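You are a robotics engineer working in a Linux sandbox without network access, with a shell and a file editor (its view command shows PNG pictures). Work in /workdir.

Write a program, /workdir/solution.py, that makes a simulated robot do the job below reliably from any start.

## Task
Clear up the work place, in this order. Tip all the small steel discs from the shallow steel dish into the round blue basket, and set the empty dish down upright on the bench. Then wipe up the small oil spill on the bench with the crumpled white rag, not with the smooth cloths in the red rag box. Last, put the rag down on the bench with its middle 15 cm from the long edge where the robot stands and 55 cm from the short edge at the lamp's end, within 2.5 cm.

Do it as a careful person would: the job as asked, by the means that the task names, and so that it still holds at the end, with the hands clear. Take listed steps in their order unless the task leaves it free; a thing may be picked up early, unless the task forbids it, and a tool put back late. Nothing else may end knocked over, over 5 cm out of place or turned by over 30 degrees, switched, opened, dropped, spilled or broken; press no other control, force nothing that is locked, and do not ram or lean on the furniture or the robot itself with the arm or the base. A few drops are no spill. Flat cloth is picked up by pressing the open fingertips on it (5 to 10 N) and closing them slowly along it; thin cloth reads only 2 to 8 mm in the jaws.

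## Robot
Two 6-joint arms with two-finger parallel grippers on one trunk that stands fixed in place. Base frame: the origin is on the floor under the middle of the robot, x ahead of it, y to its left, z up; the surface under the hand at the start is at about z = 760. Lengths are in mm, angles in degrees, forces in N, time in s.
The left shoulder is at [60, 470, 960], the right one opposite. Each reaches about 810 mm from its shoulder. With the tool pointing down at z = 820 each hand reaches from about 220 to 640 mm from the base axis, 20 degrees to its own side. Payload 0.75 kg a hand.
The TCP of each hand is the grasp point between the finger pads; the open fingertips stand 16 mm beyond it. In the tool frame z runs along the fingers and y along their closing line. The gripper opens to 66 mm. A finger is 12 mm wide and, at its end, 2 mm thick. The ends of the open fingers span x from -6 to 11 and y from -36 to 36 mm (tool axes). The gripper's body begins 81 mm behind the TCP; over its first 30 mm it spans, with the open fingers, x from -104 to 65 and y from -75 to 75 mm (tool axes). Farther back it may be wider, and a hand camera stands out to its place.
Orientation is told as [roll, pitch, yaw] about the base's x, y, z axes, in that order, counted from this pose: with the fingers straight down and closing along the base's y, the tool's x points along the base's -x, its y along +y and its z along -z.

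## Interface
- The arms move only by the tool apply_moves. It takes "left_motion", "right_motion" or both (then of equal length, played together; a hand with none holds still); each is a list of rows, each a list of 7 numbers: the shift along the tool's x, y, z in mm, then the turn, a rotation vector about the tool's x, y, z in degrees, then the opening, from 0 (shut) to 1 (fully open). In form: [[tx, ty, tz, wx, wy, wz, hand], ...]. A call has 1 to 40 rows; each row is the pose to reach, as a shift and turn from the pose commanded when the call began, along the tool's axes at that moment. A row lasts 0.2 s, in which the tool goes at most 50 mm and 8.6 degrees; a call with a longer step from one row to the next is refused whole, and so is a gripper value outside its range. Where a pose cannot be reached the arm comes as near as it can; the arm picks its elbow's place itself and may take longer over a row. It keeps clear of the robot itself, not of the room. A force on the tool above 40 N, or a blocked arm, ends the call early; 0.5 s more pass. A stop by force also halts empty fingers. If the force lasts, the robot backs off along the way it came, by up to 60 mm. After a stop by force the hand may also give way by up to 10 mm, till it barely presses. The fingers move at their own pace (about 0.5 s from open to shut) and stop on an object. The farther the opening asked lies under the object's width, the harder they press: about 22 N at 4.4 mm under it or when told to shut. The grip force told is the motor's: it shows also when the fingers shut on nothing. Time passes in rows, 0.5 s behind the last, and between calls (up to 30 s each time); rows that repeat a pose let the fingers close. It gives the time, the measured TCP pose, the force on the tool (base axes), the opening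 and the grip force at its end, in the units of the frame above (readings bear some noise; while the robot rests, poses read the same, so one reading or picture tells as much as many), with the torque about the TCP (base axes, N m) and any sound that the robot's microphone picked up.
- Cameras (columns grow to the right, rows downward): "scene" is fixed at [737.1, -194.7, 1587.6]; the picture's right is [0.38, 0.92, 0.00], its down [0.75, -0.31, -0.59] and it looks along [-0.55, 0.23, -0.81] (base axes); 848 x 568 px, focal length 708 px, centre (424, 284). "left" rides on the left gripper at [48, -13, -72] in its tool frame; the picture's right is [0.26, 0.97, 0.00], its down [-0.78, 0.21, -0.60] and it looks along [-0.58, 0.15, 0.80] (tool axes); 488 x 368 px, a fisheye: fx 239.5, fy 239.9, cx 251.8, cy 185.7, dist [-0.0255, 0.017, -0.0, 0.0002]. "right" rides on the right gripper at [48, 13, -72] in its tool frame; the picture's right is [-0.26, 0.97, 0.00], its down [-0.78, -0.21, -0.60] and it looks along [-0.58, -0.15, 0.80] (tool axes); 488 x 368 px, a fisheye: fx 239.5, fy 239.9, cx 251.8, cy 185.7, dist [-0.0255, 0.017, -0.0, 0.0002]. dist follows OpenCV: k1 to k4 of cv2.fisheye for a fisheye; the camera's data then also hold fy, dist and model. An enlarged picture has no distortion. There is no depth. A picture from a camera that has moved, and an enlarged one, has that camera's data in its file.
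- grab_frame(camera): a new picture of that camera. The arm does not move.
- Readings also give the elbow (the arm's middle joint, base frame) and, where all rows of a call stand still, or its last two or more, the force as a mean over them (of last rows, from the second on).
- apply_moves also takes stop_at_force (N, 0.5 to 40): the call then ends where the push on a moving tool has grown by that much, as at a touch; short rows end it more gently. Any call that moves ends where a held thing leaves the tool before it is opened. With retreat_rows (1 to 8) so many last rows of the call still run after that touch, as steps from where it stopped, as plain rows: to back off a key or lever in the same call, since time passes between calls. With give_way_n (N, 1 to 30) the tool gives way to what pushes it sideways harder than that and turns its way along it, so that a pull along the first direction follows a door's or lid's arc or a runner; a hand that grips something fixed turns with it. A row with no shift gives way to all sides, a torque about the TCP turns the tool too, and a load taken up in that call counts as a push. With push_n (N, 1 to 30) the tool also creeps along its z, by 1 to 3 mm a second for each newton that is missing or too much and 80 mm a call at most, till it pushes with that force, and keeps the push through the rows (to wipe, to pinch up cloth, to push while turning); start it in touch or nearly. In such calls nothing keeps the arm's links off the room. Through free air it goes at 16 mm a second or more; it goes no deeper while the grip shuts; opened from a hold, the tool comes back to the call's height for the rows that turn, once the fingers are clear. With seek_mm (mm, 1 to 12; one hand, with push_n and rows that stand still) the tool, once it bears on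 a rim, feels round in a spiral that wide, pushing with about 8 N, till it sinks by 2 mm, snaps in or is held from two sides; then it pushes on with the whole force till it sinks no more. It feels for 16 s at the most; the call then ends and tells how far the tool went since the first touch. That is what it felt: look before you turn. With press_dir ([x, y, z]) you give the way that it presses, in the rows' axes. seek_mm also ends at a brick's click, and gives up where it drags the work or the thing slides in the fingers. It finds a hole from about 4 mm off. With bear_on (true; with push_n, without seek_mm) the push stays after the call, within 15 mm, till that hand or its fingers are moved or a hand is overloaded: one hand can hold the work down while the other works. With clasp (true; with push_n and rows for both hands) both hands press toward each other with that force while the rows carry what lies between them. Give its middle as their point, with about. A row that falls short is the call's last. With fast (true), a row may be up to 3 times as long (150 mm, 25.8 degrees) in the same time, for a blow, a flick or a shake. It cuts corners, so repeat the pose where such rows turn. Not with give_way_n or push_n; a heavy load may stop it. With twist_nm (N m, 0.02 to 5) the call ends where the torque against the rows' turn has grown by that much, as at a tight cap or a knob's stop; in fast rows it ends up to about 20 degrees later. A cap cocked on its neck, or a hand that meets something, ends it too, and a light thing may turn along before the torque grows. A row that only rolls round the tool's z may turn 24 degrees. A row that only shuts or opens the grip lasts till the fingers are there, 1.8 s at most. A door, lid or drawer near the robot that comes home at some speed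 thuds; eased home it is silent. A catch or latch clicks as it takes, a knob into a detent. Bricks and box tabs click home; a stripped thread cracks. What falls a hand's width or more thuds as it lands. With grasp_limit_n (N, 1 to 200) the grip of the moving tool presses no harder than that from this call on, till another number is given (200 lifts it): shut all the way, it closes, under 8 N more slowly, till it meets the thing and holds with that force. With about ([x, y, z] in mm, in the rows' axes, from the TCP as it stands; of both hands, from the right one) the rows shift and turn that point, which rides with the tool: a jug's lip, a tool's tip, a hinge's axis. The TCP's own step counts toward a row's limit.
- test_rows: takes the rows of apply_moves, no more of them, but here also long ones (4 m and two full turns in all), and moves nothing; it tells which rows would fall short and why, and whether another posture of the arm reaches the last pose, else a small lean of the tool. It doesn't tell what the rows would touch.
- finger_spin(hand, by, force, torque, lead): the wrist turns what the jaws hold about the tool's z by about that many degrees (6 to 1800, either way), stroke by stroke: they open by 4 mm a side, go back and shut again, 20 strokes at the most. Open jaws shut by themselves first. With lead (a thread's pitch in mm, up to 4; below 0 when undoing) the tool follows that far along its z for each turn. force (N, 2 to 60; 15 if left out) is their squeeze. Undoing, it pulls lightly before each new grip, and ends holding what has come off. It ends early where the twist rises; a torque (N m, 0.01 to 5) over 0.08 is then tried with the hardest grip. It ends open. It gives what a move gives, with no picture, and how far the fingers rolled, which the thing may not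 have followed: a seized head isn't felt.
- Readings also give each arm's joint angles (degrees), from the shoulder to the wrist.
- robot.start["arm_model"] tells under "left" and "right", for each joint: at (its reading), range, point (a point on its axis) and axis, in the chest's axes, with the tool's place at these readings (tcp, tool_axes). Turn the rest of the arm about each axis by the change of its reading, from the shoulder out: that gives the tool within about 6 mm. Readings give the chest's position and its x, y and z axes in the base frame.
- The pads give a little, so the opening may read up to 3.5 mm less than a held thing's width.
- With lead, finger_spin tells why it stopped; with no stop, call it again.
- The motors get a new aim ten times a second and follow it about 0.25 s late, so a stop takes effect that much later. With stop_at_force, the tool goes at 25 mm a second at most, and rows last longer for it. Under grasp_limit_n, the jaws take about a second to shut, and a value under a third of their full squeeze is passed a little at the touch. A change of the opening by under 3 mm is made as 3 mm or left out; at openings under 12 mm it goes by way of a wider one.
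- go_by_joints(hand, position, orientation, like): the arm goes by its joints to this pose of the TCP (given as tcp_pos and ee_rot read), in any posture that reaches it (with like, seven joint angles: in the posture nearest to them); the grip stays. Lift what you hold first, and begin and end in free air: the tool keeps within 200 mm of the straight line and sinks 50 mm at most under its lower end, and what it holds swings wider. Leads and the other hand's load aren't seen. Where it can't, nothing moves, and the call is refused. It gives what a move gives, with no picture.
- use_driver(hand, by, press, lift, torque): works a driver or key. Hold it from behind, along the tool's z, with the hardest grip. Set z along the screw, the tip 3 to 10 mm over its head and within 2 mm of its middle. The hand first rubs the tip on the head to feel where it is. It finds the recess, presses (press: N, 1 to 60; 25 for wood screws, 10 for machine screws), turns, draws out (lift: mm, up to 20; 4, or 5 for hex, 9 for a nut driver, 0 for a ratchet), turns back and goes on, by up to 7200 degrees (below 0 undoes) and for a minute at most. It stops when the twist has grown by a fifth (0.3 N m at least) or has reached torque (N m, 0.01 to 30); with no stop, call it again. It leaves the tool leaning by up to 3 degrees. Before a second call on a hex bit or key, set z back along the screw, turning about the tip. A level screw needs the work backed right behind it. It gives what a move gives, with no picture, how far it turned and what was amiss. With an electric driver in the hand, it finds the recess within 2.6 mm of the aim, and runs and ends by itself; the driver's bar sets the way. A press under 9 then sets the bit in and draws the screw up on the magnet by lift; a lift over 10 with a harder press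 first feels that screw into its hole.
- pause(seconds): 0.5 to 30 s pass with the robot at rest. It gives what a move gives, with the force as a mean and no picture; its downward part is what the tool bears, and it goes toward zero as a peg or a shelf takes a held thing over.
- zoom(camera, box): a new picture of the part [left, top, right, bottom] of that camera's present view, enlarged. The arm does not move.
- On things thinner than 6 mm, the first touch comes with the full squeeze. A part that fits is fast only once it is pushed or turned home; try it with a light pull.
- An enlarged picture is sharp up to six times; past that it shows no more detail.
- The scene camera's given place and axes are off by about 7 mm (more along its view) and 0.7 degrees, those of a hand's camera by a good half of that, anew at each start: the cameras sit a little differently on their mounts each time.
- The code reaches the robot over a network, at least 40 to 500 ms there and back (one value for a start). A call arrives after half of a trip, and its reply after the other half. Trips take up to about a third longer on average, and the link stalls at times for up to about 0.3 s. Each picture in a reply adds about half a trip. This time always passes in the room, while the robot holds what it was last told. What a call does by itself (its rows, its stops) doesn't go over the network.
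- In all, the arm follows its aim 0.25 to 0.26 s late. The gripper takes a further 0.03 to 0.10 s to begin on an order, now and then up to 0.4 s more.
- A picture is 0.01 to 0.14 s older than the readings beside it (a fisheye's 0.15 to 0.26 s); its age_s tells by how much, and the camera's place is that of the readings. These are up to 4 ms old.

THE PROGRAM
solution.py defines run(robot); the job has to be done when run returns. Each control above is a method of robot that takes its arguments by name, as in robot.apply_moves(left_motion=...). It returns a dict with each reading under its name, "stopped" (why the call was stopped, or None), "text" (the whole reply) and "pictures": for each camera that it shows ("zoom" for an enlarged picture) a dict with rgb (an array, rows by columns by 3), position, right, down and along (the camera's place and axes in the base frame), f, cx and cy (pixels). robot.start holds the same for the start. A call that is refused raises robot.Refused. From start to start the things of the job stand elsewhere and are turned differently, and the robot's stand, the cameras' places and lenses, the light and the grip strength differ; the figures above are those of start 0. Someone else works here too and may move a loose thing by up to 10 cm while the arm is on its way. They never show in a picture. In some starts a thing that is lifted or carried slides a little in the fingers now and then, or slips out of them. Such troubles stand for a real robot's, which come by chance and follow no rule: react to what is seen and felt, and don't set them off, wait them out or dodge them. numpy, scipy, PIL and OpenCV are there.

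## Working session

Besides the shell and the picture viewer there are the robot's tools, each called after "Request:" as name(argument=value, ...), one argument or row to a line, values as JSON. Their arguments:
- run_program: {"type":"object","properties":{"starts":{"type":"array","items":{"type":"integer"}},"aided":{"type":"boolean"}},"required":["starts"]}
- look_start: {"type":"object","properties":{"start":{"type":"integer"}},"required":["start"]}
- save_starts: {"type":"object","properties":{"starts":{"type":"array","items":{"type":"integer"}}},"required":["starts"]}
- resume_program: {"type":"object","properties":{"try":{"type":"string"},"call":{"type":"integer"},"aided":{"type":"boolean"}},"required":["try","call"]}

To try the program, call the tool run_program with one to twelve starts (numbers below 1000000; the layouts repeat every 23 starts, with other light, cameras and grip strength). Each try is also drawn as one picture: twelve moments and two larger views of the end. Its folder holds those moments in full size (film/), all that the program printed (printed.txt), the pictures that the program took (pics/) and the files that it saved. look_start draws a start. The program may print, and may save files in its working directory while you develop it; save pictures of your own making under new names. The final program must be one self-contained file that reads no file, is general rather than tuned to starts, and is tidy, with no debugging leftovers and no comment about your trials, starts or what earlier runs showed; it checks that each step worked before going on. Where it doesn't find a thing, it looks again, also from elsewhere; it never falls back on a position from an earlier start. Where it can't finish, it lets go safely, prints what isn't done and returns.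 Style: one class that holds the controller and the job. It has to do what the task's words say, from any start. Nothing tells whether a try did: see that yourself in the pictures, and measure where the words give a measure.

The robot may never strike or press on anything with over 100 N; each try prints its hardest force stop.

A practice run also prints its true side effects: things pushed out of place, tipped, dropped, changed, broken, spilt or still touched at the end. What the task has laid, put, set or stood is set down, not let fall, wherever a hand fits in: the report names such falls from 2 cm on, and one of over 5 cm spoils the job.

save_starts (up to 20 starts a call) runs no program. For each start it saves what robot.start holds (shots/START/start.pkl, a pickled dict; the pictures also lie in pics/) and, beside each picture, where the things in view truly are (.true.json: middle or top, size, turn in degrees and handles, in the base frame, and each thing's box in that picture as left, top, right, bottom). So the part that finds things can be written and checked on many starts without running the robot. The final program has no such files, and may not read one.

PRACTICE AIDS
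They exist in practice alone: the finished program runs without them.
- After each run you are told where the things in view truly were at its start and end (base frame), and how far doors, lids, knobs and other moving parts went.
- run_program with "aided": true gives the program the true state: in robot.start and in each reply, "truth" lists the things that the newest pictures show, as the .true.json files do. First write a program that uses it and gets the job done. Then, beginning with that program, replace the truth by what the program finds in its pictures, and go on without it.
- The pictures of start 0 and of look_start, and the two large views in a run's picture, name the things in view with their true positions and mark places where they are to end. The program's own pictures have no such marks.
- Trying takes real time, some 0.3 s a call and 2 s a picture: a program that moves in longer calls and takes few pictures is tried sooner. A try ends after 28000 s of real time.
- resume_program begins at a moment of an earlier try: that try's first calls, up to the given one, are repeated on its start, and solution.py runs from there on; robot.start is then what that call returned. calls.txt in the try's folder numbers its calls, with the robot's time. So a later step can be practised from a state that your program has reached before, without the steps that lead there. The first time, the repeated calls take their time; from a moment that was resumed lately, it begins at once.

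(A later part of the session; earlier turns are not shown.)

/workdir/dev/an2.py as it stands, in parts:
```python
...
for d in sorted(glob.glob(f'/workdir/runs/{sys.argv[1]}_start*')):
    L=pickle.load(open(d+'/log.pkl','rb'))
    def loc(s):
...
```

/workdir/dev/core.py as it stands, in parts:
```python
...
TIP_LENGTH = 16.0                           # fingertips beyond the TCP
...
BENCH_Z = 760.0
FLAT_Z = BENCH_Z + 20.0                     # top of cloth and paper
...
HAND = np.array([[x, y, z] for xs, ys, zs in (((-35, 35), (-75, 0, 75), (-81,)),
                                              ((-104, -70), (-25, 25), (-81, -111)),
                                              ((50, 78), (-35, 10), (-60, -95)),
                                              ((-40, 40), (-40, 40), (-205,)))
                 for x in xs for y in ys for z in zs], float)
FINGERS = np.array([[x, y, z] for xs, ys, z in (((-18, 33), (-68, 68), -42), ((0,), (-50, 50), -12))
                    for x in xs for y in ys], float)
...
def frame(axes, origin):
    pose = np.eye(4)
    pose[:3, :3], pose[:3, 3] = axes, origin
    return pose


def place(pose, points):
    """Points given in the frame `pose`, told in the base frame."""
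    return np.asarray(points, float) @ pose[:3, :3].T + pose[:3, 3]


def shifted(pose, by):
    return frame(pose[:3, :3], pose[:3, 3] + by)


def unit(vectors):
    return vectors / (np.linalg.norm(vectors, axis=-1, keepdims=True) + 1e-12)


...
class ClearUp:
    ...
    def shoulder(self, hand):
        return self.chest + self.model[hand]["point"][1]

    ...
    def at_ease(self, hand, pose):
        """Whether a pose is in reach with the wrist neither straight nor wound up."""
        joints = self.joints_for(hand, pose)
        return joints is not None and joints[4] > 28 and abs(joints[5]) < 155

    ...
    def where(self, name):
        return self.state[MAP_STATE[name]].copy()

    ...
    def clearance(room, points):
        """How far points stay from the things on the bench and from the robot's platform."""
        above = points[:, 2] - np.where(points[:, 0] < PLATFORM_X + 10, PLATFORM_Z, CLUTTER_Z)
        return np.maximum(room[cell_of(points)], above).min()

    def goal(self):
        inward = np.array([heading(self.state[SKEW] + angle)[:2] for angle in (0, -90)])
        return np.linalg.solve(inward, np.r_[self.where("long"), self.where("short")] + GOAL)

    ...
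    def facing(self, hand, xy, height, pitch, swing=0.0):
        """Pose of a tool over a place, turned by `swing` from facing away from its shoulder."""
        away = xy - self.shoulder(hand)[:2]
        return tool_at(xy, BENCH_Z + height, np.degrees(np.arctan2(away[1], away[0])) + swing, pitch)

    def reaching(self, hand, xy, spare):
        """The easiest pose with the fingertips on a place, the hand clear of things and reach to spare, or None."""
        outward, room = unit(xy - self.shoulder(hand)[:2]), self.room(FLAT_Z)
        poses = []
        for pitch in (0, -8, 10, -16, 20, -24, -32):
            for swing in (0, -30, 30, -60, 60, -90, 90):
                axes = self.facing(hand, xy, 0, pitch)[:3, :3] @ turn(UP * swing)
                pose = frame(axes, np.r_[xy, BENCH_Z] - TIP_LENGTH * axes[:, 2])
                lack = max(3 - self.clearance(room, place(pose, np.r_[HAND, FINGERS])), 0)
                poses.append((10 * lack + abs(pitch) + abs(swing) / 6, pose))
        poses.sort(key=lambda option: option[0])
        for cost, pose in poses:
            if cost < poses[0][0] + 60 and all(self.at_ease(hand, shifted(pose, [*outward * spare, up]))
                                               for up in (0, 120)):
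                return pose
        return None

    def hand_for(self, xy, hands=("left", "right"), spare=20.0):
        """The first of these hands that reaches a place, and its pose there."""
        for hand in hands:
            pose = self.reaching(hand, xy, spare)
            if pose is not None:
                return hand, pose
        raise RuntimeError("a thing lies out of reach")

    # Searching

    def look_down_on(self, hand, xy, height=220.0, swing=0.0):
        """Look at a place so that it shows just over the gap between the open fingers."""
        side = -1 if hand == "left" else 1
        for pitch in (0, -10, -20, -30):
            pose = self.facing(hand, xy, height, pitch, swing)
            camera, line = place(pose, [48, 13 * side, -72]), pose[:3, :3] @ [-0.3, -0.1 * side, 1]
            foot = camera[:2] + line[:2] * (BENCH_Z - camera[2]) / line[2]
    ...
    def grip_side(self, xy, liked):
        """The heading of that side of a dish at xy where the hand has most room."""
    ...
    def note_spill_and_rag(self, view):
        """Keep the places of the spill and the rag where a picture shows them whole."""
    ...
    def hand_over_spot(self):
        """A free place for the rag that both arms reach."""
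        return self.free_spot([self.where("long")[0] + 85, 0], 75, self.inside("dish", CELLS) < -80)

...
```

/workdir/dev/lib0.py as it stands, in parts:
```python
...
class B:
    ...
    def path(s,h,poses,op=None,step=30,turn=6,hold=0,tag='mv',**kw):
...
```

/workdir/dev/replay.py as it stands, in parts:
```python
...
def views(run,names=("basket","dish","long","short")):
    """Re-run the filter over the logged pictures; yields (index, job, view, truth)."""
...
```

View /workdir/dev/t.png

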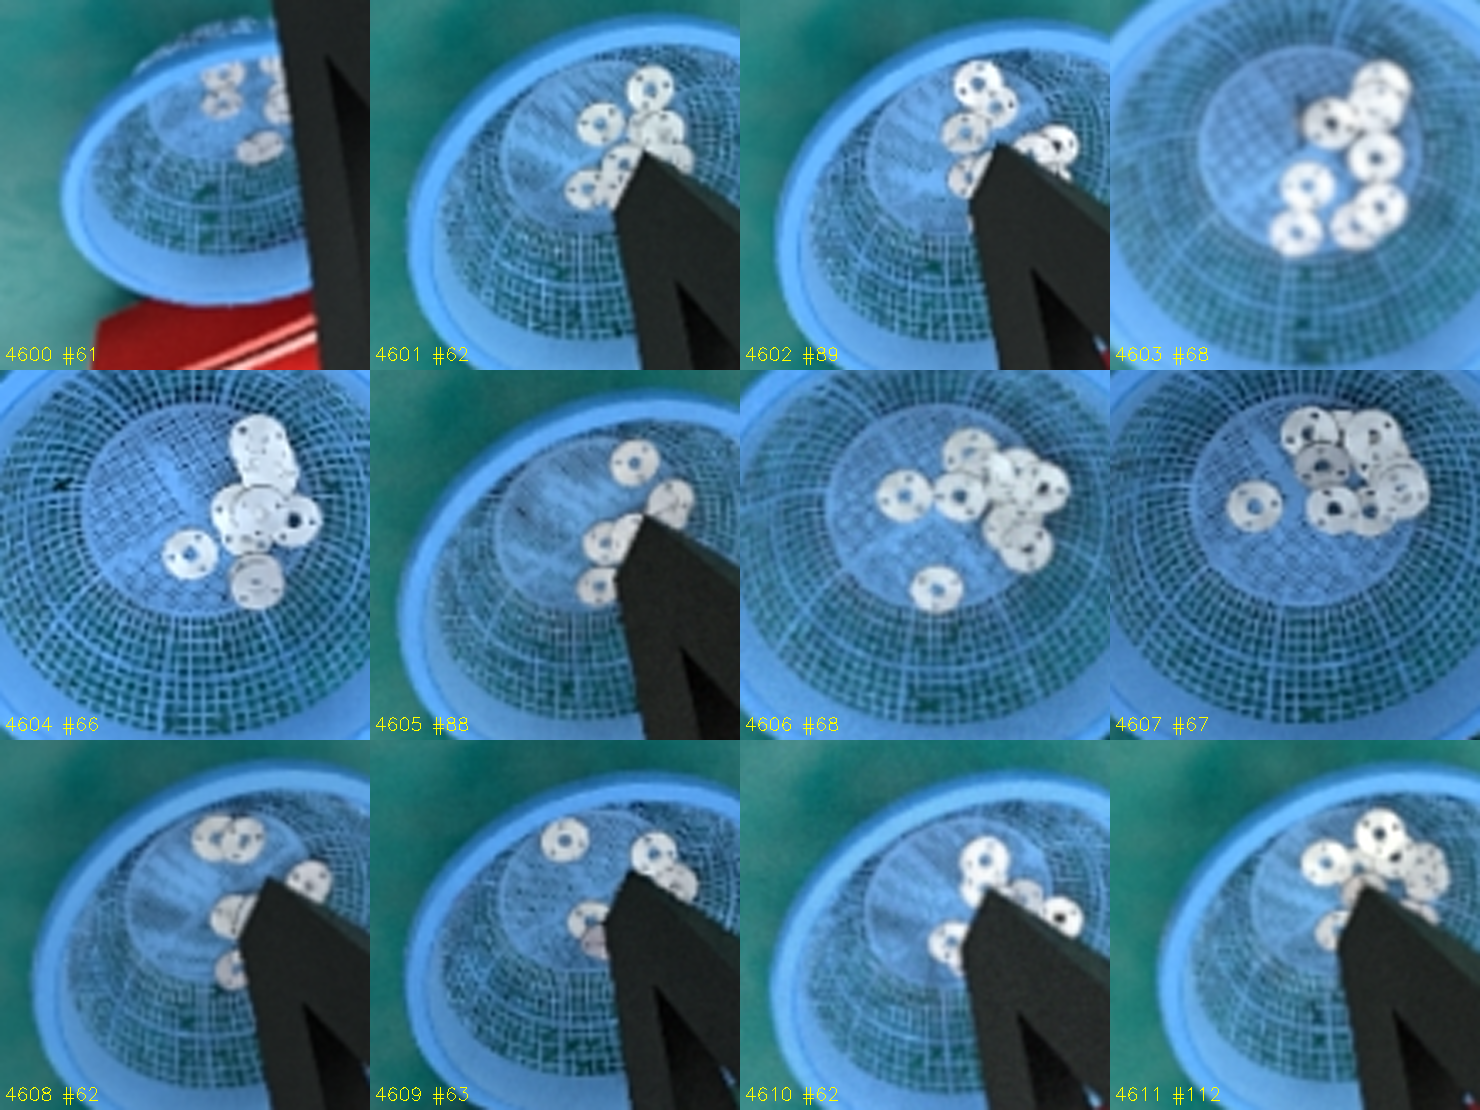

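```bash
cd /workdir/runs; for s in 4600 4602 4605 4611; do echo == $s; sed -n 26,92p 033_start$s/calls.txt | awk '{printf "%s:%s:%s ", $1,$2,substr($4,1,5)} NF>4{printf "[%s] ", $0}'; echo; done
```

```text
== 4600
26:37.1:apply 27:38.4:pause 28:38.8:grab_ 29:40.9:apply 30:42.3:apply 31:44.4:apply 32:46.8:apply 33:52.5:apply 34:52.8:grab_ 35:57.0:apply 36:63.4:apply 37:67.4:apply 38:69.5:apply 39:71.3:apply 40:73.9:apply 41:75.3:apply 42:77.0:go_by 43:78.4:pause 44:78.7:grab_ 45:81.1:go_by 46:83.2:go_by 47:84.6:pause 48:84.9:grab_ 49:86.9:go_by 50:88.3:pause 51:88.7:grab_ 52:90.6:go_by 53:91.9:pause 54:92.2:grab_ 55:94.9:go_by 56:96.7:go_by 57:98.1:pause 58:98.4:grab_ 59:100.6:go_by 60:101.9:pause 61:102.2:grab_ 62:104.3:go_by 63:105.7:pause 64:106.0:grab_ 65:108.4:apply 66:109.8:pause 67:110.1:grab_ 68:112.2:apply 69:114.3:apply 70:121.3:apply 71:123.6:apply 72:126.6:apply 73:128.7:apply 74:137.6:apply 75:146.4:apply 76:150.9:apply 77:152.8:apply 78:155.1:apply 79:157.1:apply 80:166.0:apply 81:174.9:apply 82:179.3:apply 83:181.1:apply 84:184.2:apply 85:185.5:pause 86:185.9:grab_ 87:186.5:zoom 88:190.6:apply 89:192.7:apply 90:201.6:apply 91:210.4:apply 92:214.9:apply 
== 4602
26:36.8:apply 27:38.1:pause 28:38.4:grab_ 29:40.6:apply 30:42.0:apply 31:44.0:apply 32:46.1:apply 33:48.6:apply 34:49.8:apply 35:51.4:apply 36:53.1:go_by 37:54.4:pause 38:54.7:grab_ 39:56.2:go_by 40:57.4:pause 41:57.8:grab_ 42:59.7:go_by 43:61.8:apply 44:63.1:pause 45:63.4:grab_ 46:65.6:apply 47:67.5:apply 48:69.5:apply 49:71.6:apply 50:77.7:apply 51:78.0:grab_ 52:82.2:apply 53:89.0:apply 54:93.8:apply 55:95.9:apply 56:98.5:apply 57:101.1:apply 58:102.5:apply 59:104.3:go_by 60:105.6:pause 61:105.9:grab_ 62:108.3:go_by 63:110.4:go_by 64:111.8:pause 65:112.2:grab_ 66:113.7:go_by 67:115.0:pause 68:115.3:grab_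 69:117.5:go_by 70:118.9:pause 71:119.2:grab_ 72:121.1:go_by 73:122.3:pause 74:122.7:grab_ 75:125.3:go_by 76:127.2:go_by 77:128.6:pause 78:128.9:grab_ 79:131.0:go_by 80:132.3:pause 81:132.7:grab_ 82:134.8:go_by 83:136.2:pause 84:136.5:grab_ 85:138.8:apply 86:140.1:pause 87:140.4:grab_ 88:142.4:apply 89:144.5:apply 90:146.3:apply 91:155.5:apply 92:157.8:apply 
== 4605
26:37.7:apply 27:39.1:pause 28:39.4:grab_ 29:41.6:apply 30:43.3:apply 31:45.3:apply 32:47.4:apply 33:50.4:apply 34:52.0:apply 35:53.7:go_by 36:55.1:pause 37:55.5:grab_ 38:57.0:go_by 39:58.4:pause 40:58.9:grab_ 41:61.0:go_by 42:63.0:apply 43:64.6:pause 44:65.1:grab_ 45:67.4:apply 46:69.0:apply 47:71.0:apply 48:73.4:apply 49:78.5:apply 50:78.8:grab_ 51:82.9:apply 52:88.8:apply 53:91.7:apply 54:93.8:apply 55:95.5:apply 56:98.3:apply 57:99.8:apply 58:101.4:go_by 59:102.7:pause 60:103.1:grab_ 61:105.5:go_by 62:107.4:go_by 63:108.8:pause 64:109.1:grab_ 65:110.9:go_by 66:112.2:pause 67:112.6:grab_ 68:115.0:go_by 69:116.4:pause 70:116.8:grab_ 71:118.7:go_by 72:120.1:pause 73:120.4:grab_ 74:123.2:go_by 75:125.1:go_by 76:126.4:pause 77:126.8:grab_ 78:129.1:go_by 79:130.5:pause 80:130.9:grab_ 81:133.0:go_by 82:134.3:pause 83:134.8:grab_ 84:137.1:apply 85:138.5:pause 86:138.8:grab_ 87:140.9:apply 88:143.0:apply 89:153.9:apply 90:156.2:apply 91:159.1:apply 92:161.2:apply 
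== 4611
26:32.7:apply 27:33.9:pause 28:34.1:grab_ 29:36.0:apply 30:37.5:apply 31:39.4:apply 32:41.9:apply 33:44.3:apply 34:45.2:apply 35:47.1:apply 36:48.6:go_by 37:49.8:pause 38:50.0:grab_ 39:51.3:go_by 40:52.5:pause 41:52.6:grab_ 42:54.4:go_by 43:56.3:apply 44:57.5:pause 45:57.7:grab_ 46:59.6:apply 47:61.2:apply 48:63.1:apply 49:65.0:apply 50:67.4:apply 51:68.3:apply 52:70.2:apply 53:71.7:go_by 54:73.0:pause 55:73.1:grab_ 56:74.4:go_by 57:75.5:pause 58:75.7:grab_ 59:77.6:go_by 60:79.4:apply 61:80.6:pause 62:80.8:grab_ 63:82.8:apply 64:84.2:apply 65:86.1:apply 66:88.1:apply 67:93.7:apply 68:93.9:grab_ 69:97.9:apply 70:104.4:apply 71:107.6:apply 72:109.5:apply 73:111.5:apply 74:113.9:apply 75:115.7:apply 76:117.1:go_by 77:118.4:pause 78:118.5:grab_ 79:120.7:go_by 80:122.6:go_by 81:123.8:pause 82:124.0:grab_ 83:125.3:go_by 84:126.5:pause 85:126.6:grab_ 86:128.1:go_by 87:129.2:pause 88:129.4:grab_ 89:131.6:go_by 90:132.8:pause 91:133.0:grab_ 92:134.7:go_by 
```

View /workdir/runs/033_start4611/film.png

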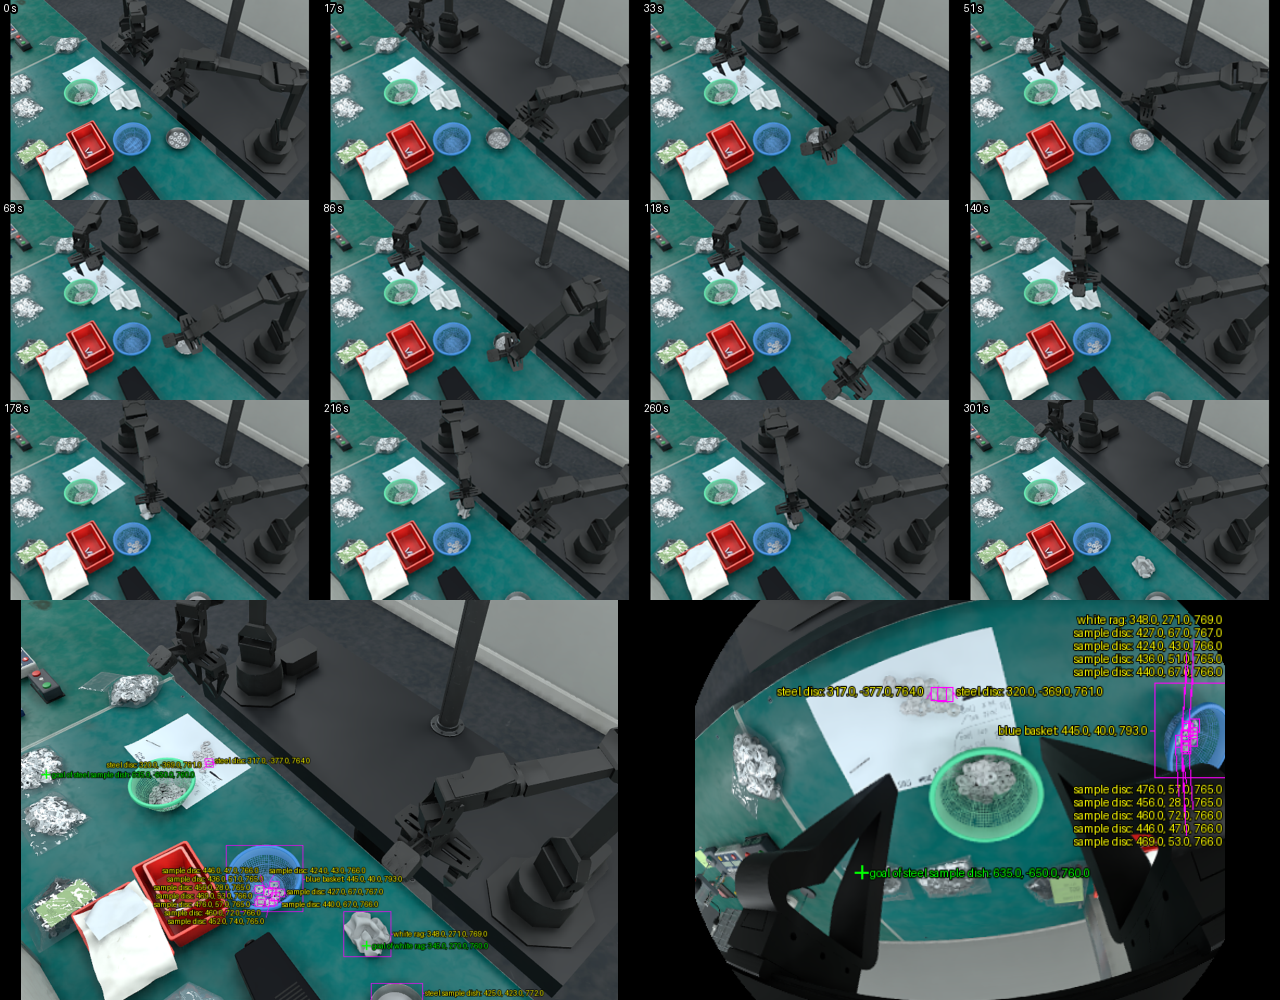

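```bash
cd /workdir/dev; cat > exp3.py <<'E'

# ---- experiment: pour beside the basket, then log each pick-up ----
import time, pickle, traceback
np.set_printoptions(precision=1, suppress=True, linewidth=200)
def run(robot):
    j = ClearUp(robot); t0 = time.time()
    pp = j.pour_poses
    j.pour_poses = lambda *a: [shifted(p, [-125, -25, 0]) for p in pp(*a)]
    j.wipe_up = j.put_rag_away = lambda *a: None
    rec = []; f = open('log.txt', 'w')
    def discs(): return np.array([t['centre'] for t in j.reading.get('truth') or [] if t['name'] == 'sample disc'])
    cab = j.close_along_bench
    def close(hand, *a, **k):
        tool = j.tool(hand); D = discs(); tip = place(tool, [2.5, 0, 16])
        rel = (D - tip) @ tool[:3, :3] if len(D) else np.full((1, 3), 99.)
        order = np.argsort(np.linalg.norm(rel[:, :2], axis=1))
        try: return cab(hand, *a, **k)
        finally: rec.append(dict(hand=hand, tip=tip, rel=rel[order[:2]], roll=np.degrees(np.arcsin(tool[2, 1])), pitch=np.degrees(np.arcsin(tool[2, 0])), w=j.reading[hand + '_width'], laid=False))
    j.close_along_bench = close
    ldi = j.lay_disc_in
    def lay(hand):
        ldi(hand); rec[-1]['laid'] = True
    j.lay_disc_in = lay
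    gd = j.gather_discs
    def gather():
        try: return gd()
        except Exception as e: print('MISHAP', type(e).__name__, str(e)[:90], file=f); raise
    j.gather_discs = gather
    j.run()
    for r in rec: print(r['hand'], r['tip'], 'rel', r['rel'].ravel(), 'roll %.1f pitch %.1f' % (r['roll'], r['pitch']), 'w', r['w'], r['laid'], file=f)
    f.close(); pickle.dump(rec, open('rec.pkl', 'wb'))
    print('tries', len(rec), 'laid', sum(r['laid'] for r in rec), 'real', round(time.time() - t0))
E
cat core.py exp3.py > ../solution.py
```

```text
(no output)
```

Request:
run_program(
  starts=[1,4,9,15],
  aided=true,
)

```text
start 1: the program ran to its end; ended at 545 s after 351 calls; force stops 1, the hardest at 40 N; side effects: none; picture: runs/034_start1/film.png
truly, at the start (base frame, mm): steel sample dish middle [273.0, 178.0, 772.0], turned -14.0 degrees; blue basket middle [445.0, 40.0, 793.0], turned -90.0 degrees; sample disc middle [285.0, 175.0, 765.0], turned 83.0 degrees; sample disc middle [270.0, 190.0, 765.0], turned 83.0 degrees; sample disc middle [265.0, 169.0, 765.0], turned 48.0 degrees; sample disc middle [305.0, 170.0, 765.0], turned 20.0 degrees; sample disc middle [299.0, 198.0, 765.0], turned -7.0 degrees; sample disc middle [274.0, 211.0, 765.0], turned 32.0 degrees; sample disc middle [248.0, 199.0, 765.0], turned 35.0 degrees; sample disc middle [241.0, 171.0, 765.0], turned -8.0 degrees; sample disc middle [258.0, 149.0, 765.0], turned -8.0 degrees; sample disc middle [287.0, 148.0, 765.0], turned 106.0 degrees; green bench top top [635.0, -650.0, 760.0], turned -90.0 degrees; white rag middle [313.0, -197.0, 768.0], its own corners [[227.0, -219.0, 760.0], [348.0, -282.0, 760.0], [387.0, -169.0, 764.0], [282.0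, -105.0, 760.0]], 76% lying open; lamp dimmer middle [582.0, 244.0, 794.0], turned -5.0 degrees; dimmer dial middle [557.0, 136.0, 797.0], turned to 0.0 degrees (shut 0.0, open 270.0)
truly, at the end (base frame, mm): steel sample dish middle [411.0, 437.0, 772.0], turned -29.0 degrees; blue basket middle [450.0, 37.0, 793.0], turned -86.0 degrees; sample disc middle [324.0, 19.0, 762.0], turned -77.0 degrees; sample disc middle [334.0, 16.0, 762.0], turned -69.0 degrees; sample disc middle [356.0, 22.0, 761.0], turned 48.0 degrees; sample disc middle [441.0, 36.0, 770.0], turned 57.0 degrees; sample disc middle [372.0, 26.0, 762.0], turned 128.0 degrees; sample disc middle [343.0, 0.0, 761.0], turned 161.0 degrees; sample disc middle [442.0, 34.0, 771.0], turned 162.0 degrees; sample disc middle [444.0, 39.0, 768.0], turned 111.0 degrees; green bench top top [635.0, -650.0, 760.0], turned -90.0 degrees; white rag middle [313.0, -197.0, 768.0], its own corners [[227.0, -219.0, 760.0], [348.0, -282.0, 760.0], [387.0, -169.0, 764.0], [282.0, -105.0, 760.0]], 76% lying open; steel disc middle [316.0, -377.0, 764.0], turned -14.0 degrees; steel disc middle [320.0, -369.0, 761.0], turned -67.0 degrees; steel disc middle [336.0, -377.0, 764.0], turned 27.0 degrees; steel disc middle [313.0, -390.0, 763.0], turned -11.0 degrees
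truly, parts that move: dimmer dial turns from 0 (shut) to 270 (open) degrees: 0 at the start, 0 to 0 on the way, 0 at the end
Not done: put in a disc that lies under the basket's rim.
tries 22 laid 5 real 919

start 4: the program ran to its end; ended at 167 s after 108 calls; force stops 0; side effects: none; picture: runs/034_start4/film.png
truly, at the start (base frame, mm): steel sample dish middle [308.0, 223.0, 772.0], turned 52.0 degrees; blue basket middle [445.0, 40.0, 793.0], turned -90.0 degrees; sample disc middle [316.0, 233.0, 765.0], turned 149.0 degrees; sample disc middle [296.0, 225.0, 765.0], turned 149.0 degrees; sample disc middle [313.0, 212.0, 765.0], turned 114.0 degrees; sample disc middle [328.0, 249.0, 765.0], turned 86.0 degrees; sample disc middle [300.0, 255.0, 765.0], turned 59.0 degrees; sample disc middle [279.0, 237.0, 765.0], turned 98.0 degrees; sample disc middle [279.0, 208.0, 765.0], turned 101.0 degrees; sample disc middle [301.0, 191.0, 765.0], turned 58.0 degrees; sample disc middle [329.0, 198.0, 765.0], turned 58.0 degrees; sample disc middle [341.0, 223.0, 765.0], turned 172.0 degrees; green bench top top [635.0, -650.0, 760.0], turned -90.0 degrees; white rag middle [313.0, -197.0, 768.0], its own corners [[227.0, -219.0, 760.0], [348.0, -282.0, 760.0], [387.0, -169.0, 764.0], [282.0, -105.0, 760.0]], 76% lying open; dimmer dial middle [557.0, 136.0, 797.0], turned to 0.0 degrees (shut 0.0, open 270.0); small red box middle [594.0, -72.0, 798.0], turned -98.0 degrees
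truly, at the end (base frame, mm): steel sample dish middle [416.0, 438.0, 772.0], turned 42.0 degrees; blue basket middle [445.0, 40.0, 793.0], turned -90.0 degrees; sample disc middle [444.0, 40.0, 765.0], turned 127.0 degrees; sample disc middle [365.0, 32.0, 761.0], turned 24.0 degrees; sample disc middle [329.0, 12.0, 762.0], turned -155.0 degrees; sample disc middle [366.0, 42.0, 762.0], turned 34.0 degrees; sample disc middle [329.0, 25.0, 762.0], turned 63.0 degrees; sample disc middle [342.0, 3.0, 763.0], turned -28.0 degrees; sample disc middle [334.0, 1.0, 761.0], turned -63.0 degrees; sample disc middle [354.0, 26.0, 762.0], turned -177.0 degrees; sample disc middle [338.0, 32.0, 763.0], turned -176.0 degrees; sample disc middle [441.0, 41.0, 766.0], turned -42.0 degrees; white rag middle [313.0, -197.0, 768.0], its own corners [[227.0, -219.0, 760.0], [348.0, -282.0, 760.0], [387.0, -169.0, 764.0], [282.0, -105.0, 760.0]], 76% lying open; steel disc middle [316.0, -377.0, 764.0], turned -14.0 degrees; steel disc middle [336.0, -377.0, 764.0], turned 27.0 degrees; steel disc middle [320.0, -369.0, 761.0], turned -67.0 degrees
truly, parts that move: dimmer dial turns from 0 (shut) to 270 (open) degrees: 0 at the start, 0 to 0 on the way, 0 at the end
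Not done: put in a disc that lies under the basket's rim.
tries 2 laid 2 real 256

start 9: the program ran to its end; ended at 959 s after 529 calls; force stops 0; side effects: blue basket was pushed out of place; picture: runs/034_start9/film.png
truly, at the start (base frame, mm): steel sample dish middle [374.0, 263.0, 772.0], turned -146.0 degrees; blue basket middle [495.0, 90.0, 793.0], turned -90.0 degrees; sample disc middle [364.0, 256.0, 765.0], turned -50.0 degrees; sample disc middle [385.0, 258.0, 765.0], turned -49.0 degrees; sample disc middle [373.0, 275.0, 765.0], turned -84.0 degrees; sample disc middle [347.0, 245.0, 765.0], turned -112.0 degrees; sample disc middle [371.0, 230.0, 765.0], turned -140.0 degrees; sample disc middle [398.0, 241.0, 765.0], turned -100.0 degrees; sample disc middle [406.0, 267.0, 765.0], turned -97.0 degrees; sample disc middle [391.0, 291.0, 765.0], turned -141.0 degrees; sample disc middle [362.0, 293.0, 765.0], turned -140.0 degrees; sample disc middle [343.0, 273.0, 765.0], turned -26.0 degrees; green bench top top [685.0, -600.0, 760.0], turned -90.0 degrees; white rag middle [363.0, -147.0, 768.0], its own corners [[277.0, -169.0, 760.0], [399.0, -232.0, 760.0], [437.0, -118.0, 764.0], [332.0, -55.0, 760.0]], 76% lying open; dimmer dial middle [607.0, 186.0, 797.0], turned to 0.0 degrees (shut 0.0, open 270.0); steel disc middle [370.0, -319.0, 761.0], turned -67.0 degrees
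truly, at the end (base frame, mm): steel sample dish middle [474.0, 471.0, 772.0], turned -151.0 degrees; blue basket middle [534.0, 126.0, 797.0], turned -94.0 degrees; sample disc middle [529.0, 107.0, 771.0], turned 163.0 degrees; sample disc middle [522.0, 128.0, 775.0], turned -88.0 degrees; sample disc middle [502.0, 124.0, 767.0], turned -89.0 degrees; sample disc middle [504.0, 137.0, 766.0], turned 25.0 degrees; sample disc middle [523.0, 131.0, 777.0], turned -18.0 degrees; green bench top top [685.0, -600.0, 760.0], turned -90.0 degrees; white rag middle [363.0, -147.0, 768.0], its own corners [[277.0, -169.0, 760.0], [399.0, -232.0, 760.0], [437.0, -118.0, 764.0], [332.0, -55.0, 760.0]], 76% lying open; steel disc middle [345.0, -351.0, 763.0], turned -57.0 degrees; steel disc middle [343.0, -365.0, 761.0], turned -53.0 degrees; steel disc middle [353.0, -334.0, 761.0], turned -59.0 degrees; steel disc middle [367.0, -327.0, 764.0], turned -14.0 degrees; steel disc middle [363.0, -340.0, 763.0], turned -11.0 degrees; steel disc middle [349.0, -374.0, 763.0], turned -39.0 degrees; steel disc middle [331.0, -390.0, 762.0], turned -26.0 degrees
truly, parts that move: dimmer dial turns from 0 (shut) to 270 (open) degrees: 0 at the start, 0 to 0 on the way, 0 at the end
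Not done: put in a disc that lies under the basket's rim.
tries 34 laid 8 real 1448

start 15: the program ran to its end; ended at 451 s after 277 calls; force stops 0; side effects: none; picture: runs/034_start15/film.png
truly, at the start (base frame, mm): steel sample dish middle [421.0, 211.0, 772.0], turned -91.0 degrees; blue basket middle [495.0, 40.0, 793.0], turned -90.0 degrees; sample disc middle [421.0, 199.0, 765.0], turned 6.0 degrees; sample disc middle [432.0, 217.0, 765.0], turned 6.0 degrees; sample disc middle [411.0, 217.0, 765.0], turned -29.0 degrees; sample disc middle [420.0, 178.0, 765.0], turned -57.0 degrees; sample disc middle [446.0, 190.0, 765.0], turned -85.0 degrees; sample disc middle [453.0, 218.0, 765.0], turned -45.0 degrees; sample disc middle [436.0, 240.0, 765.0], turned -42.0 degrees; sample disc middle [407.0, 240.0, 765.0], turned -86.0 degrees; sample disc middle [389.0, 219.0, 765.0], turned -85.0 degrees; sample disc middle [395.0, 191.0, 765.0], turned 29.0 degrees; green bench top top [685.0, -650.0, 760.0], turned -90.0 degrees; white rag middle [363.0, -197.0, 768.0], its own corners [[277.0, -219.0, 760.0], [398.0, -282.0, 760.0], [437.0, -169.0, 764.0], [332.0, -105.0, 760.0]], 76% lying open; steel disc middle [370.0, -369.0, 761.0], turned -67.0 degrees; steel disc middle [366.0, -377.0, 764.0], turned -14.0 degrees
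truly, at the end (base frame, mm): steel sample dish middle [466.0, 431.0, 772.0], turned -101.0 degrees; blue basket middle [495.0, 40.0, 793.0], turned -90.0 degrees; sample disc middle [489.0, 39.0, 774.0], turned 16.0 degrees; sample disc middle [490.0, 41.0, 766.0], turned -59.0 degrees; sample disc middle [436.0, 77.0, 761.0], turned 67.0 degrees; sample disc middle [493.0, 35.0, 771.0], turned -27.0 degrees; sample disc middle [487.0, 40.0, 772.0], turned -57.0 degrees; sample disc middle [429.0, 32.0, 770.0], turned 0.0 degrees; sample disc middle [394.0, -74.0, 761.0], turned 4.0 degrees; green bench top top [685.0, -650.0, 760.0], turned -90.0 degrees; white rag middle [363.0, -197.0, 768.0], its own corners [[277.0, -219.0, 760.0], [398.0, -282.0, 760.0], [437.0, -169.0, 764.0], [332.0, -105.0, 760.0]], 76% lying open; steel disc middle [366.0, -377.0, 764.0], turned -14.0 degrees; steel disc middle [353.0, -384.0, 761.0], turned -59.0 degrees; steel disc middle [345.0, -401.0, 763.0], turned -57.0 degrees; steel disc middle [363.0, -390.0, 763.0], turned -11.0 degrees; steel disc middle [370.0, -369.0, 761.0], turned -67.0 degrees
truly, parts that move: dimmer dial turns from 0 (shut) to 270 (open) degrees: 0 at the start, 0 to 0 on the way, 0 at the end
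Not done: put in a disc that lies under the basket's rim.
tries 15 laid 5 real 674
```

```bash
cd /workdir; cp dev/core_033.py solution.py; for s in 1 9 15 4; do echo == $s; cat runs/034_start$s/log.txt | cut -c1-150; done
```

```text
== 1
MISHAP RuntimeError discs stay beside the basket
MISHAP RuntimeError stopped in row 2 (left hand): the force on the tool passed its limit at 40 N (the readings
left [302.9  71.1 757.8] rel [-1.5  0.4 -5.2 -9.  -6.5 -4.3] roll 0.2 pitch 0.3 w 18.7 True
left [297.6  57.1 758.2] rel [ -2.8   3.9  -3.8 -19.8   4.4  -3.9] roll 0.3 pitch 0.5 w 18.5 True
left [298.4  30.2 760.1] rel [ -3.    3.9  -0.9 -18.6  16.8  -4. ] roll 0.2 pitch 0.4 w 0.0 False
left [296.8  32.4 760.7] rel [ -4.7   2.4  -0.3 -21.2   7.8  -3.5] roll 0.4 pitch 0.8 w 0.0 False
left [289.8  38.9 759.7] rel [ -6.1   3.9  -1.3 -19.9  19.6  -2.5] roll 0.1 pitch 0.6 w 0.0 False
left [295.6  27.1 761.7] rel [-4.2  3.6  0.6 -9.4 25.6 -0.3] roll 0.4 pitch 0.6 w 0.0 False
left [296.7  27.7 761.9] rel [-3.3  4.7  0.9 -9.2 23.7 -0.1] roll 0.2 pitch 0.1 w 0.0 False
left [291.6  31.2 760.7] rel [ -4.5   4.9  -0.3 -16.3  21.7  -1.3] roll 0.1 pitch 0.3 w 0.0 False
left [300.8  18.1 763. ] rel [-3.7  2.1  2.  -2.4 27.1  1.1] roll 0.2 pitch -0.1 w 0.0 False
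left [298.   17.3 762.8] rel [-5.6  4.3  1.8 -3.6 26.6  0.9] roll 0.2 pitch 0.1 w 0.0 False
left [299.7  16.  763.5] rel [-2.6  3.9  2.5 -3.3 25.5  1.7] roll 0.3 pitch -0.3 w 0.0 False
left [296.7  14.8 763.2] rel [-4.2  5.2  2.2 -5.9 25.2  1.3] roll 0.2 pitch 0.1 w 0.0 False
left [296.6  14.2 763.3] rel [-2.2  4.7  2.3 -5.2 24.4  1.4] roll 0.3 pitch 0.2 w 0.0 False
left [294.6  15.8 763.3] rel [-3.6  2.6  2.3 -8.8 22.4  1.3] roll -0.1 pitch -0.2 w 0.0 False
left [294.3  14.4 759.4] rel [-2.   1.9 -1.6 -9.9 21.2 -2.6] roll -0.0 pitch -0.0 w 0.0 False
left [289.7  26.9 759.8] rel [ 0.1 -0.7 -1.2 -4.7 23.5 -2.1] roll 0.3 pitch 0.2 w 0.0 False
left [290.4  25.9 758.6] rel [ -1.6   2.3  -2.4 -22.3   7.   -3.5] roll 0.1 pitch 0.2 w 18.7 True
left [310.   18.7 758.4] rel [ -3.    1.4  -3.6 -15.8  10.6  -2.6] roll 0.3 pitch 0.1 w 18.7 True
left [324.9   3.5 761.1] rel [ -5.1   3.5  -0.9 -16.1   9.4  -0.9] roll 0.2 pitch 0.1 w 0.0 False
left [323.7 -10.4 760.4] rel [ -4.3   3.5  -1.6 -18.1  10.7  -0.6] roll 0.8 pitch 0.5 w 0.0 False
left [340.4  24.5 761.1] rel [-5.7  2.3 -0.9 -8.5 -0.8  0.1] roll 0.1 pitch 0.2 w 0.0 False
left [324.8 -15.8 758. ] rel [ -1.1   1.8  -2.9 -17.9  16.   -2.9] roll 0.3 pitch 0.0 w 18.7 True
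== 9
MISHAP RuntimeError stopped in row 5 (left hand): the held thing left the tool; the commanded pose is now the 
MISHAP RuntimeError stopped in row 10 (left hand): the held thing left the tool; the commanded pose is now the
left [394.5  55.9 763.2] rel [ 1.3  1.3  2.2 14.3 21.6  1.3] roll 0.2 pitch 0.2 w 0.0 False
left [400.6  48.2 761.8] rel [ 2.   4.1  0.8 19.3 16.1  0.8] roll 0.2 pitch 0.1 w 0.0 False
left [404.2  42.5 760.9] rel [-0.1  1.5 -0.1 12.6 16.7 -2. ] roll 0.2 pitch 0.1 w 0.0 False
left [408.3  38.  761. ] rel [-1.9  0.7  0.  15.1 14.6 -1.9] roll 0.1 pitch 0.2 w 0.0 False
left [409.6  35.1 759.5] rel [-3.7  0.7 -1.5  8.  16.6 -1.3] roll 0.5 pitch 0.1 w 0.0 False
left [412.1  35.2 759.1] rel [-3.4 -0.5 -1.9  9.6 15.2 -1.8] roll 0.2 pitch 0.1 w 0.0 False
left [416.5  33.6 757.2] rel [-3.5  0.4 -3.8 12.  13.1 -3.5] roll 1.1 pitch 0.2 w 0.0 False
left [396.8  25.1 759.3] rel [-0.2 -0.2 -1.7 12.4 34.8 -1.4] roll 0.3 pitch 0.4 w 18.6 True
left [379.2 109.4 762.4] rel [ -0.9  -1.1   1.4 -23.1   6.1   1.2] roll -0.1 pitch 0.3 w 18.5 False
left [379.2  78.5 760.5] rel [ 0.5  3.5 -0.5 12.6 -9.7 -1.5] roll 0.1 pitch 0.3 w 0.0 False
left [358.4  50.6 759.1] rel [ 0.2  2.1 -1.9 -6.5 21.9 -1.8] roll 0.1 pitch 0.0 w 0.0 False
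left [360.3  54.4 759. ] rel [ 0.3  2.4 -2.  -8.8 21.7 -2. ] roll 0.0 pitch 0.2 w 0.0 False
left [362.7  98.6 757.7] rel [ 0.5  3.3 -3.3 -4.   0.9 -4.3] roll -0.0 pitch 0.5 w 18.5 True
left [378.2  81.  759.1] rel [ -1.5   3.8  -1.9   8.9 -19.4  -1.9] roll 0.1 pitch 0.1 w 0.0 False
left [396.3  91.3 759.1] rel [ -1.1   5.3  -1.9  11.3 -11.4  -1.9] roll 0.2 pitch 0.2 w 0.0 False
left [394.8  90.4 758.9] rel [-2.5  5.7 -2.1 10.4 -9.3 -2. ] roll -0.1 pitch 0.3 w 0.0 False
left [377.9  56.6 758.6] rel [-2.9  3.8 -2.4 17.7  4.  -2.3] roll 0.4 pitch 0.4 w 0.0 False
left [361.5  66.7 758.5] rel [ -1.3   0.9  -2.5 -22.8   8.9  -2.6] roll 0.0 pitch 0.3 w 18.6 True
left [415.8  83.5 769.2] rel [-5.3  4.5  8.2 12.3 13.3  8.2] roll -0.2 pitch 0.2 w 0.0 False
left [415.6  84.6 757.6] rel [-5.5  4.3 -3.4 12.2 12.4 -3.3] roll 0.4 pitch 0.3 w 18.3 False
left [365.7  97.2 757.3] rel [  2.5  -0.2  -3.7 -15.2   7.3  -4.8] roll 0.0 pitch 0.5 w 18.6 True
left [384.   63.2 759.9] rel [-0.2  2.  -1.1 -3.5 21.5 -1. ] roll 0.3 pitch 0.5 w 0.0 False
left [385.   55.4 760. ] rel [ 1.   2.4 -1.   0.8 26.2 -0.9] roll 0.2 pitch 0.1 w 0.0 False
left [394.5  76.9 758.5] rel [  1.9   3.7  -2.5  18.1 -10.5  -2.4] roll 0.1 pitch 0.3 w 0.0 False
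left [386.4  55.3 758.6] rel [ 1.1  1.4 -2.4 18.1 11.9 -2.1] roll 0.2 pitch 0.7 w 0.0 False
left [374.3  70.9 758.5] rel [  1.7  -0.3  -2.5 -17.8   3.4  -2.6] roll -0.1 pitch 0.2 w 0.0 False
left [387.   56.9 758.5] rel [-0.1  2.3 -2.5 -2.2 24.6 -2.5] roll 0.2 pitch 0.6 w 0.0 False
left [374.5  76.5 757.2] rel [  1.1   1.2  -3.7 -19.6  -7.9  -4. ] roll 0.3 pitch 0.6 w 18.4 True
left [398.6  77.8 758.6] rel [ -0.3   3.5  -2.3   2.7 -18.7  -2.5] roll 0.3 pitch 0.6 w 0.0 False
left [389.3  58.3 758.5] rel [ 0.9  1.5 -2.5 -2.6 23.1 -2.5] roll 0.1 pitch 0.2 w 0.0 False
left [384.3  61.6 757. ] rel [ 1.   4.4 -4.  -9.2 22.3 -3.9] roll 0.3 pitch 0.4 w 18.6 True
left [400.2  76.  757. ] rel [  0.3   3.2  -4.  -51.3   1.2  -4.5] roll 0.4 pitch 0.6 w 18.7 True
left [450.9  48.8 759.1] rel [ -6.2   9.2  -3.  -86.   14.7 -10.9] roll -6.9 pitch 0.1 w 0.0 False
left [461.6  39.9 759. ] rel [ -6.4  10.2  -3.4 -86.2  31.7 -13.1] roll -7.3 pitch -0.0 w 1.6 True
== 15
left [320.3  33.2 758.5] rel [-10.7   3.8  -2.6  13.1  40.1  -3.5] roll -0.1 pitch 0.4 w 18.4 True
left [353.2  68.  759. ] rel [  3.6  -4.8  -3.  -10.9  -0.6  -2.1] roll 0.2 pitch 0.3 w 18.7 True
left [335.7  85.  758.8] rel [-10.3   4.1  -2.2 -64.3  11.2  -4.4] roll 0.1 pitch 0.2 w 18.7 True
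left [377.6  22.  762.2] rel [ 6.2  4.6  1.3 -8.8 -6.9  0.2] roll 0.4 pitch 0.1 w 0.0 False
left [379.6   0.8 765. ] rel [-6.6 -6.9  4.3 -8.1 12.   3.2] roll -6.5 pitch -3.8 w 0.0 False
left [359.5  27.9 760. ] rel [-11.1   3.3  -1.1 -32.1  -1.   -1.4] roll 0.4 pitch 0.7 w 18.4 True
left [375.5  14.  760.8] rel [-6.7 -9.6 -1.3 -8.7 -8.8 -3.3] roll 0.3 pitch 0.1 w 19.0 True
left [376.6 -25.9 760.9] rel [-10.5   2.4   0.3 -56.   54.  -11.4] roll -6.0 pitch -3.6 w 0.0 False
left [379.7 -39.6 764.5] rel [ -8.9   2.1   4.3 -53.4  67.3 -14.3] roll -13.1 pitch -7.4 w 0.0 False
left [381.1 -50.2 764.4] rel [ -9.3  -0.2   4.9 -52.3  77.9 -16.8] roll -13.0 pitch -7.5 w 0.0 False
left [383.6 -59.4 764.3] rel [ -9.9   0.1   4.7 -49.8  87.2 -19.6] roll -13.1 pitch -7.5 w 0.0 False
left [387.  -66.6 767. ] rel [ -7.8  -3.5   8.1 -87.3  55.8 -27.4] roll -23.4 pitch 0.0 w 0.0 False
left [379.8 -59.8 764.3] rel [ -8.6   0.5   4.5 -53.1  87.6 -19.6] roll -13.2 pitch -7.3 w 0.0 False
left [379.4 -65.  764.3] rel [-10.   -0.2   4.9 -53.3  93.1 -20.2] roll -13.0 pitch -7.6 w 0.0 False
left [383.  -69.  766.9] rel [ -6.8  -1.5   7.1 -91.5  56.5 -27.5] roll -23.2 pitch -0.0 w 0.0 False
== 4
left [281.1  54.2 757.6] rel [-3.5  8.3 -3.4 38.7 39.7 -3.3] roll -0.0 pitch 0.1 w 18.5 True
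left [288.8 106.6 759.9] rel [ -4.5   8.   -1.2 -89.3   1.7  -4.3] roll 0.1 pitch 0.7 w 18.5 True
```

```bash
cd /workdir/dev; ls ../runs/*/log.pkl | sed 's/.*runs\///; s/\/log.pkl//' | tr '\n' ' '; echo; python3 - <<'E'
s=open('core.py').read()
old=s[s.index('    def reaching(self'):s.index('    # Searching')]
new='''    def lack_of_room(self, room, pose):
        """By how much the open hand comes too near to things in this pose."""
        return max(3 - self.clearance(room, place(pose, np.r_[HAND, FINGERS])), 0)

    def reaching(self, hand, xy, spare, hindrance):
        """The easiest pose with both fingertips on a place, the hand clear of things and reach to spare, or None."""
        outward, room = unit(xy - self.shoulder(hand)[:2]), self.room(FLAT_Z)
        poses = []
        for pitch in (0, -8, 10, -16, 20, -24, -32):
            for swing in (0, 30, -30, 60, -60, 90, -90):
                axes = self.facing(hand, xy, 0, pitch, swing)[:3, :3]
                pose = frame(axes, np.r_[xy, BENCH_Z] - TIP_LENGTH * axes[:, 2])
                poses.append((10 * self.lack_of_room(room, pose) + hindrance(pose) + abs(pitch) + abs(swing) / 6, pose))
        poses.sort(key=lambda option: option[0])
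        for cost, pose in poses:
            if cost < poses[0][0] + 60 and all(self.at_ease(hand, shifted(pose, [*outward * spare, up]))
                                               for up in (0, 120)):
                return pose
        return None

    def hand_for(self, xy, hands=("left", "right"), spare=20.0, hindrance=lambda pose: 0):
        """The first of these hands that reaches a place, and its pose there."""
        for hand in hands:
            pose = self.reaching(hand, xy, spare, hindrance)
            if pose is not None:
                return hand, pose
        raise RuntimeError("a thing lies out of reach")

'''
s=s.replace(old,new)
s=s.replace("for xs, ys, z in (((-18, 33), (-68, 68), -42), ((0,), (-50, 50), -12))","for xs, ys, z in (((-18, 33), (-68, 0, 68), -42), ((0,), (-50, 0, 50), -12))")
open('core.py','w').write(s)
E
cat > t_same.py <<'E'
import sys,pickle,glob,os,numpy as np,importlib
from multiprocessing import Pool
import core, core_033, replay
def ang(j,h,xy,p):
    if p is None: return None
    return (round(float(np.degrees(np.arctan2(-p[0,1],p[1,1])))), round(float(np.degrees(np.arcsin(p[2,0])))), round(float(np.degrees(np.arcsin(p[2,1])))))
def one(run):
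    L=replay.log(run); out=[]
    for i,j,v,T in replay.views(run):
        if i and L[i]['who'][0]=='look' and 'grasp_dish' in L[i]['who'] and not out:
            o=core_033.ClearUp.__new__(core_033.ClearUp); o.__dict__=j.__dict__
            out.append(('side',o.grip_side(j.where('dish'),150),j.grip_side(j.where('dish'),150)))
        if v.hand=='right' and v.dist is not None and j.opening['right']==1 and len(j.mapped)==4: j.note_spill_and_rag(v) if j.spill is None or j.rag is None else None
        if i and 'pinch_rag' in L[i]['who']: break
    o=core_033.ClearUp.__new__(core_033.ClearUp); o.__dict__=j.__dict__
    if j.spill is None or j.rag is None: return run,'no spill'
    for name,h,xy,sp in (('rag','right',j.rag,20),('spill','right',j.spill.centre,50),('hoR','right',j.hand_over_spot(),20),('hoL','left',j.hand_over_spot(),20),('goal','left',j.goal(),20)):
        out.append((name,ang(j,h,xy,o.reaching(h,xy,sp)),ang(j,h,xy,j.reaching(h,xy,sp,lambda p:0))))
    return run,' '.join(f'{n}{a}' if a==b else f'**{n}{a}->{b}' for n,a,b in out)
if __name__=='__main__':
    runs=[os.path.basename(os.path.dirname(p)) for a in sys.argv[1:] for p in sorted(glob.glob(f'/workdir/runs/{a}_start*/log.pkl'))]
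    with Pool(4) as P:
        for r in P.imap(one,runs): print(*r)
E
nproc
```

```text
004_start0 005_start0 006_start0 007_start0 007_start12 008_start0 008_start12 008_start19 009_start0 009_start12 009_start19 010_start1 010_start10 010_start11 010_start13 010_start2 010_start3 010_start4 010_start5 010_start6 010_start7 010_start8 010_start9 014_start11 014_start14 014_start15 014_start16 014_start17 014_start18 014_start19 014_start20 014_start21 014_start22 014_start7 014_start8 015_start23 015_start25 015_start28 015_start30 016_start28 016_start30 017_start28 017_start30 018_start11 018_start20 018_start28 018_start31 018_start32 018_start33 018_start34 018_start35 018_start36 018_start37 018_start38 018_start7 019_start24 019_start26 019_start27 019_start29 019_start39 019_start40 019_start41 019_start42 019_start43 019_start44 019_start45 019_start46 020_start1000 020_start123456 020_start5003 020_start55 020_start58 020_start61 020_start64 020_start65 020_start654321 020_start77777 020_start88 020_start999998 021_start108 021_start109 021_start110 021_start111 021_start112 021_start113 021_start114 021_start115 021_start93 021_start95 021_start96 021_start98 030_start111 030_start20 030_start2314 030_start2316 030_start28 030_start30 030_start7 030_start95 032_start19 032_start2314 032_start2316 032_start25 032_start7 032_start93 
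2
```

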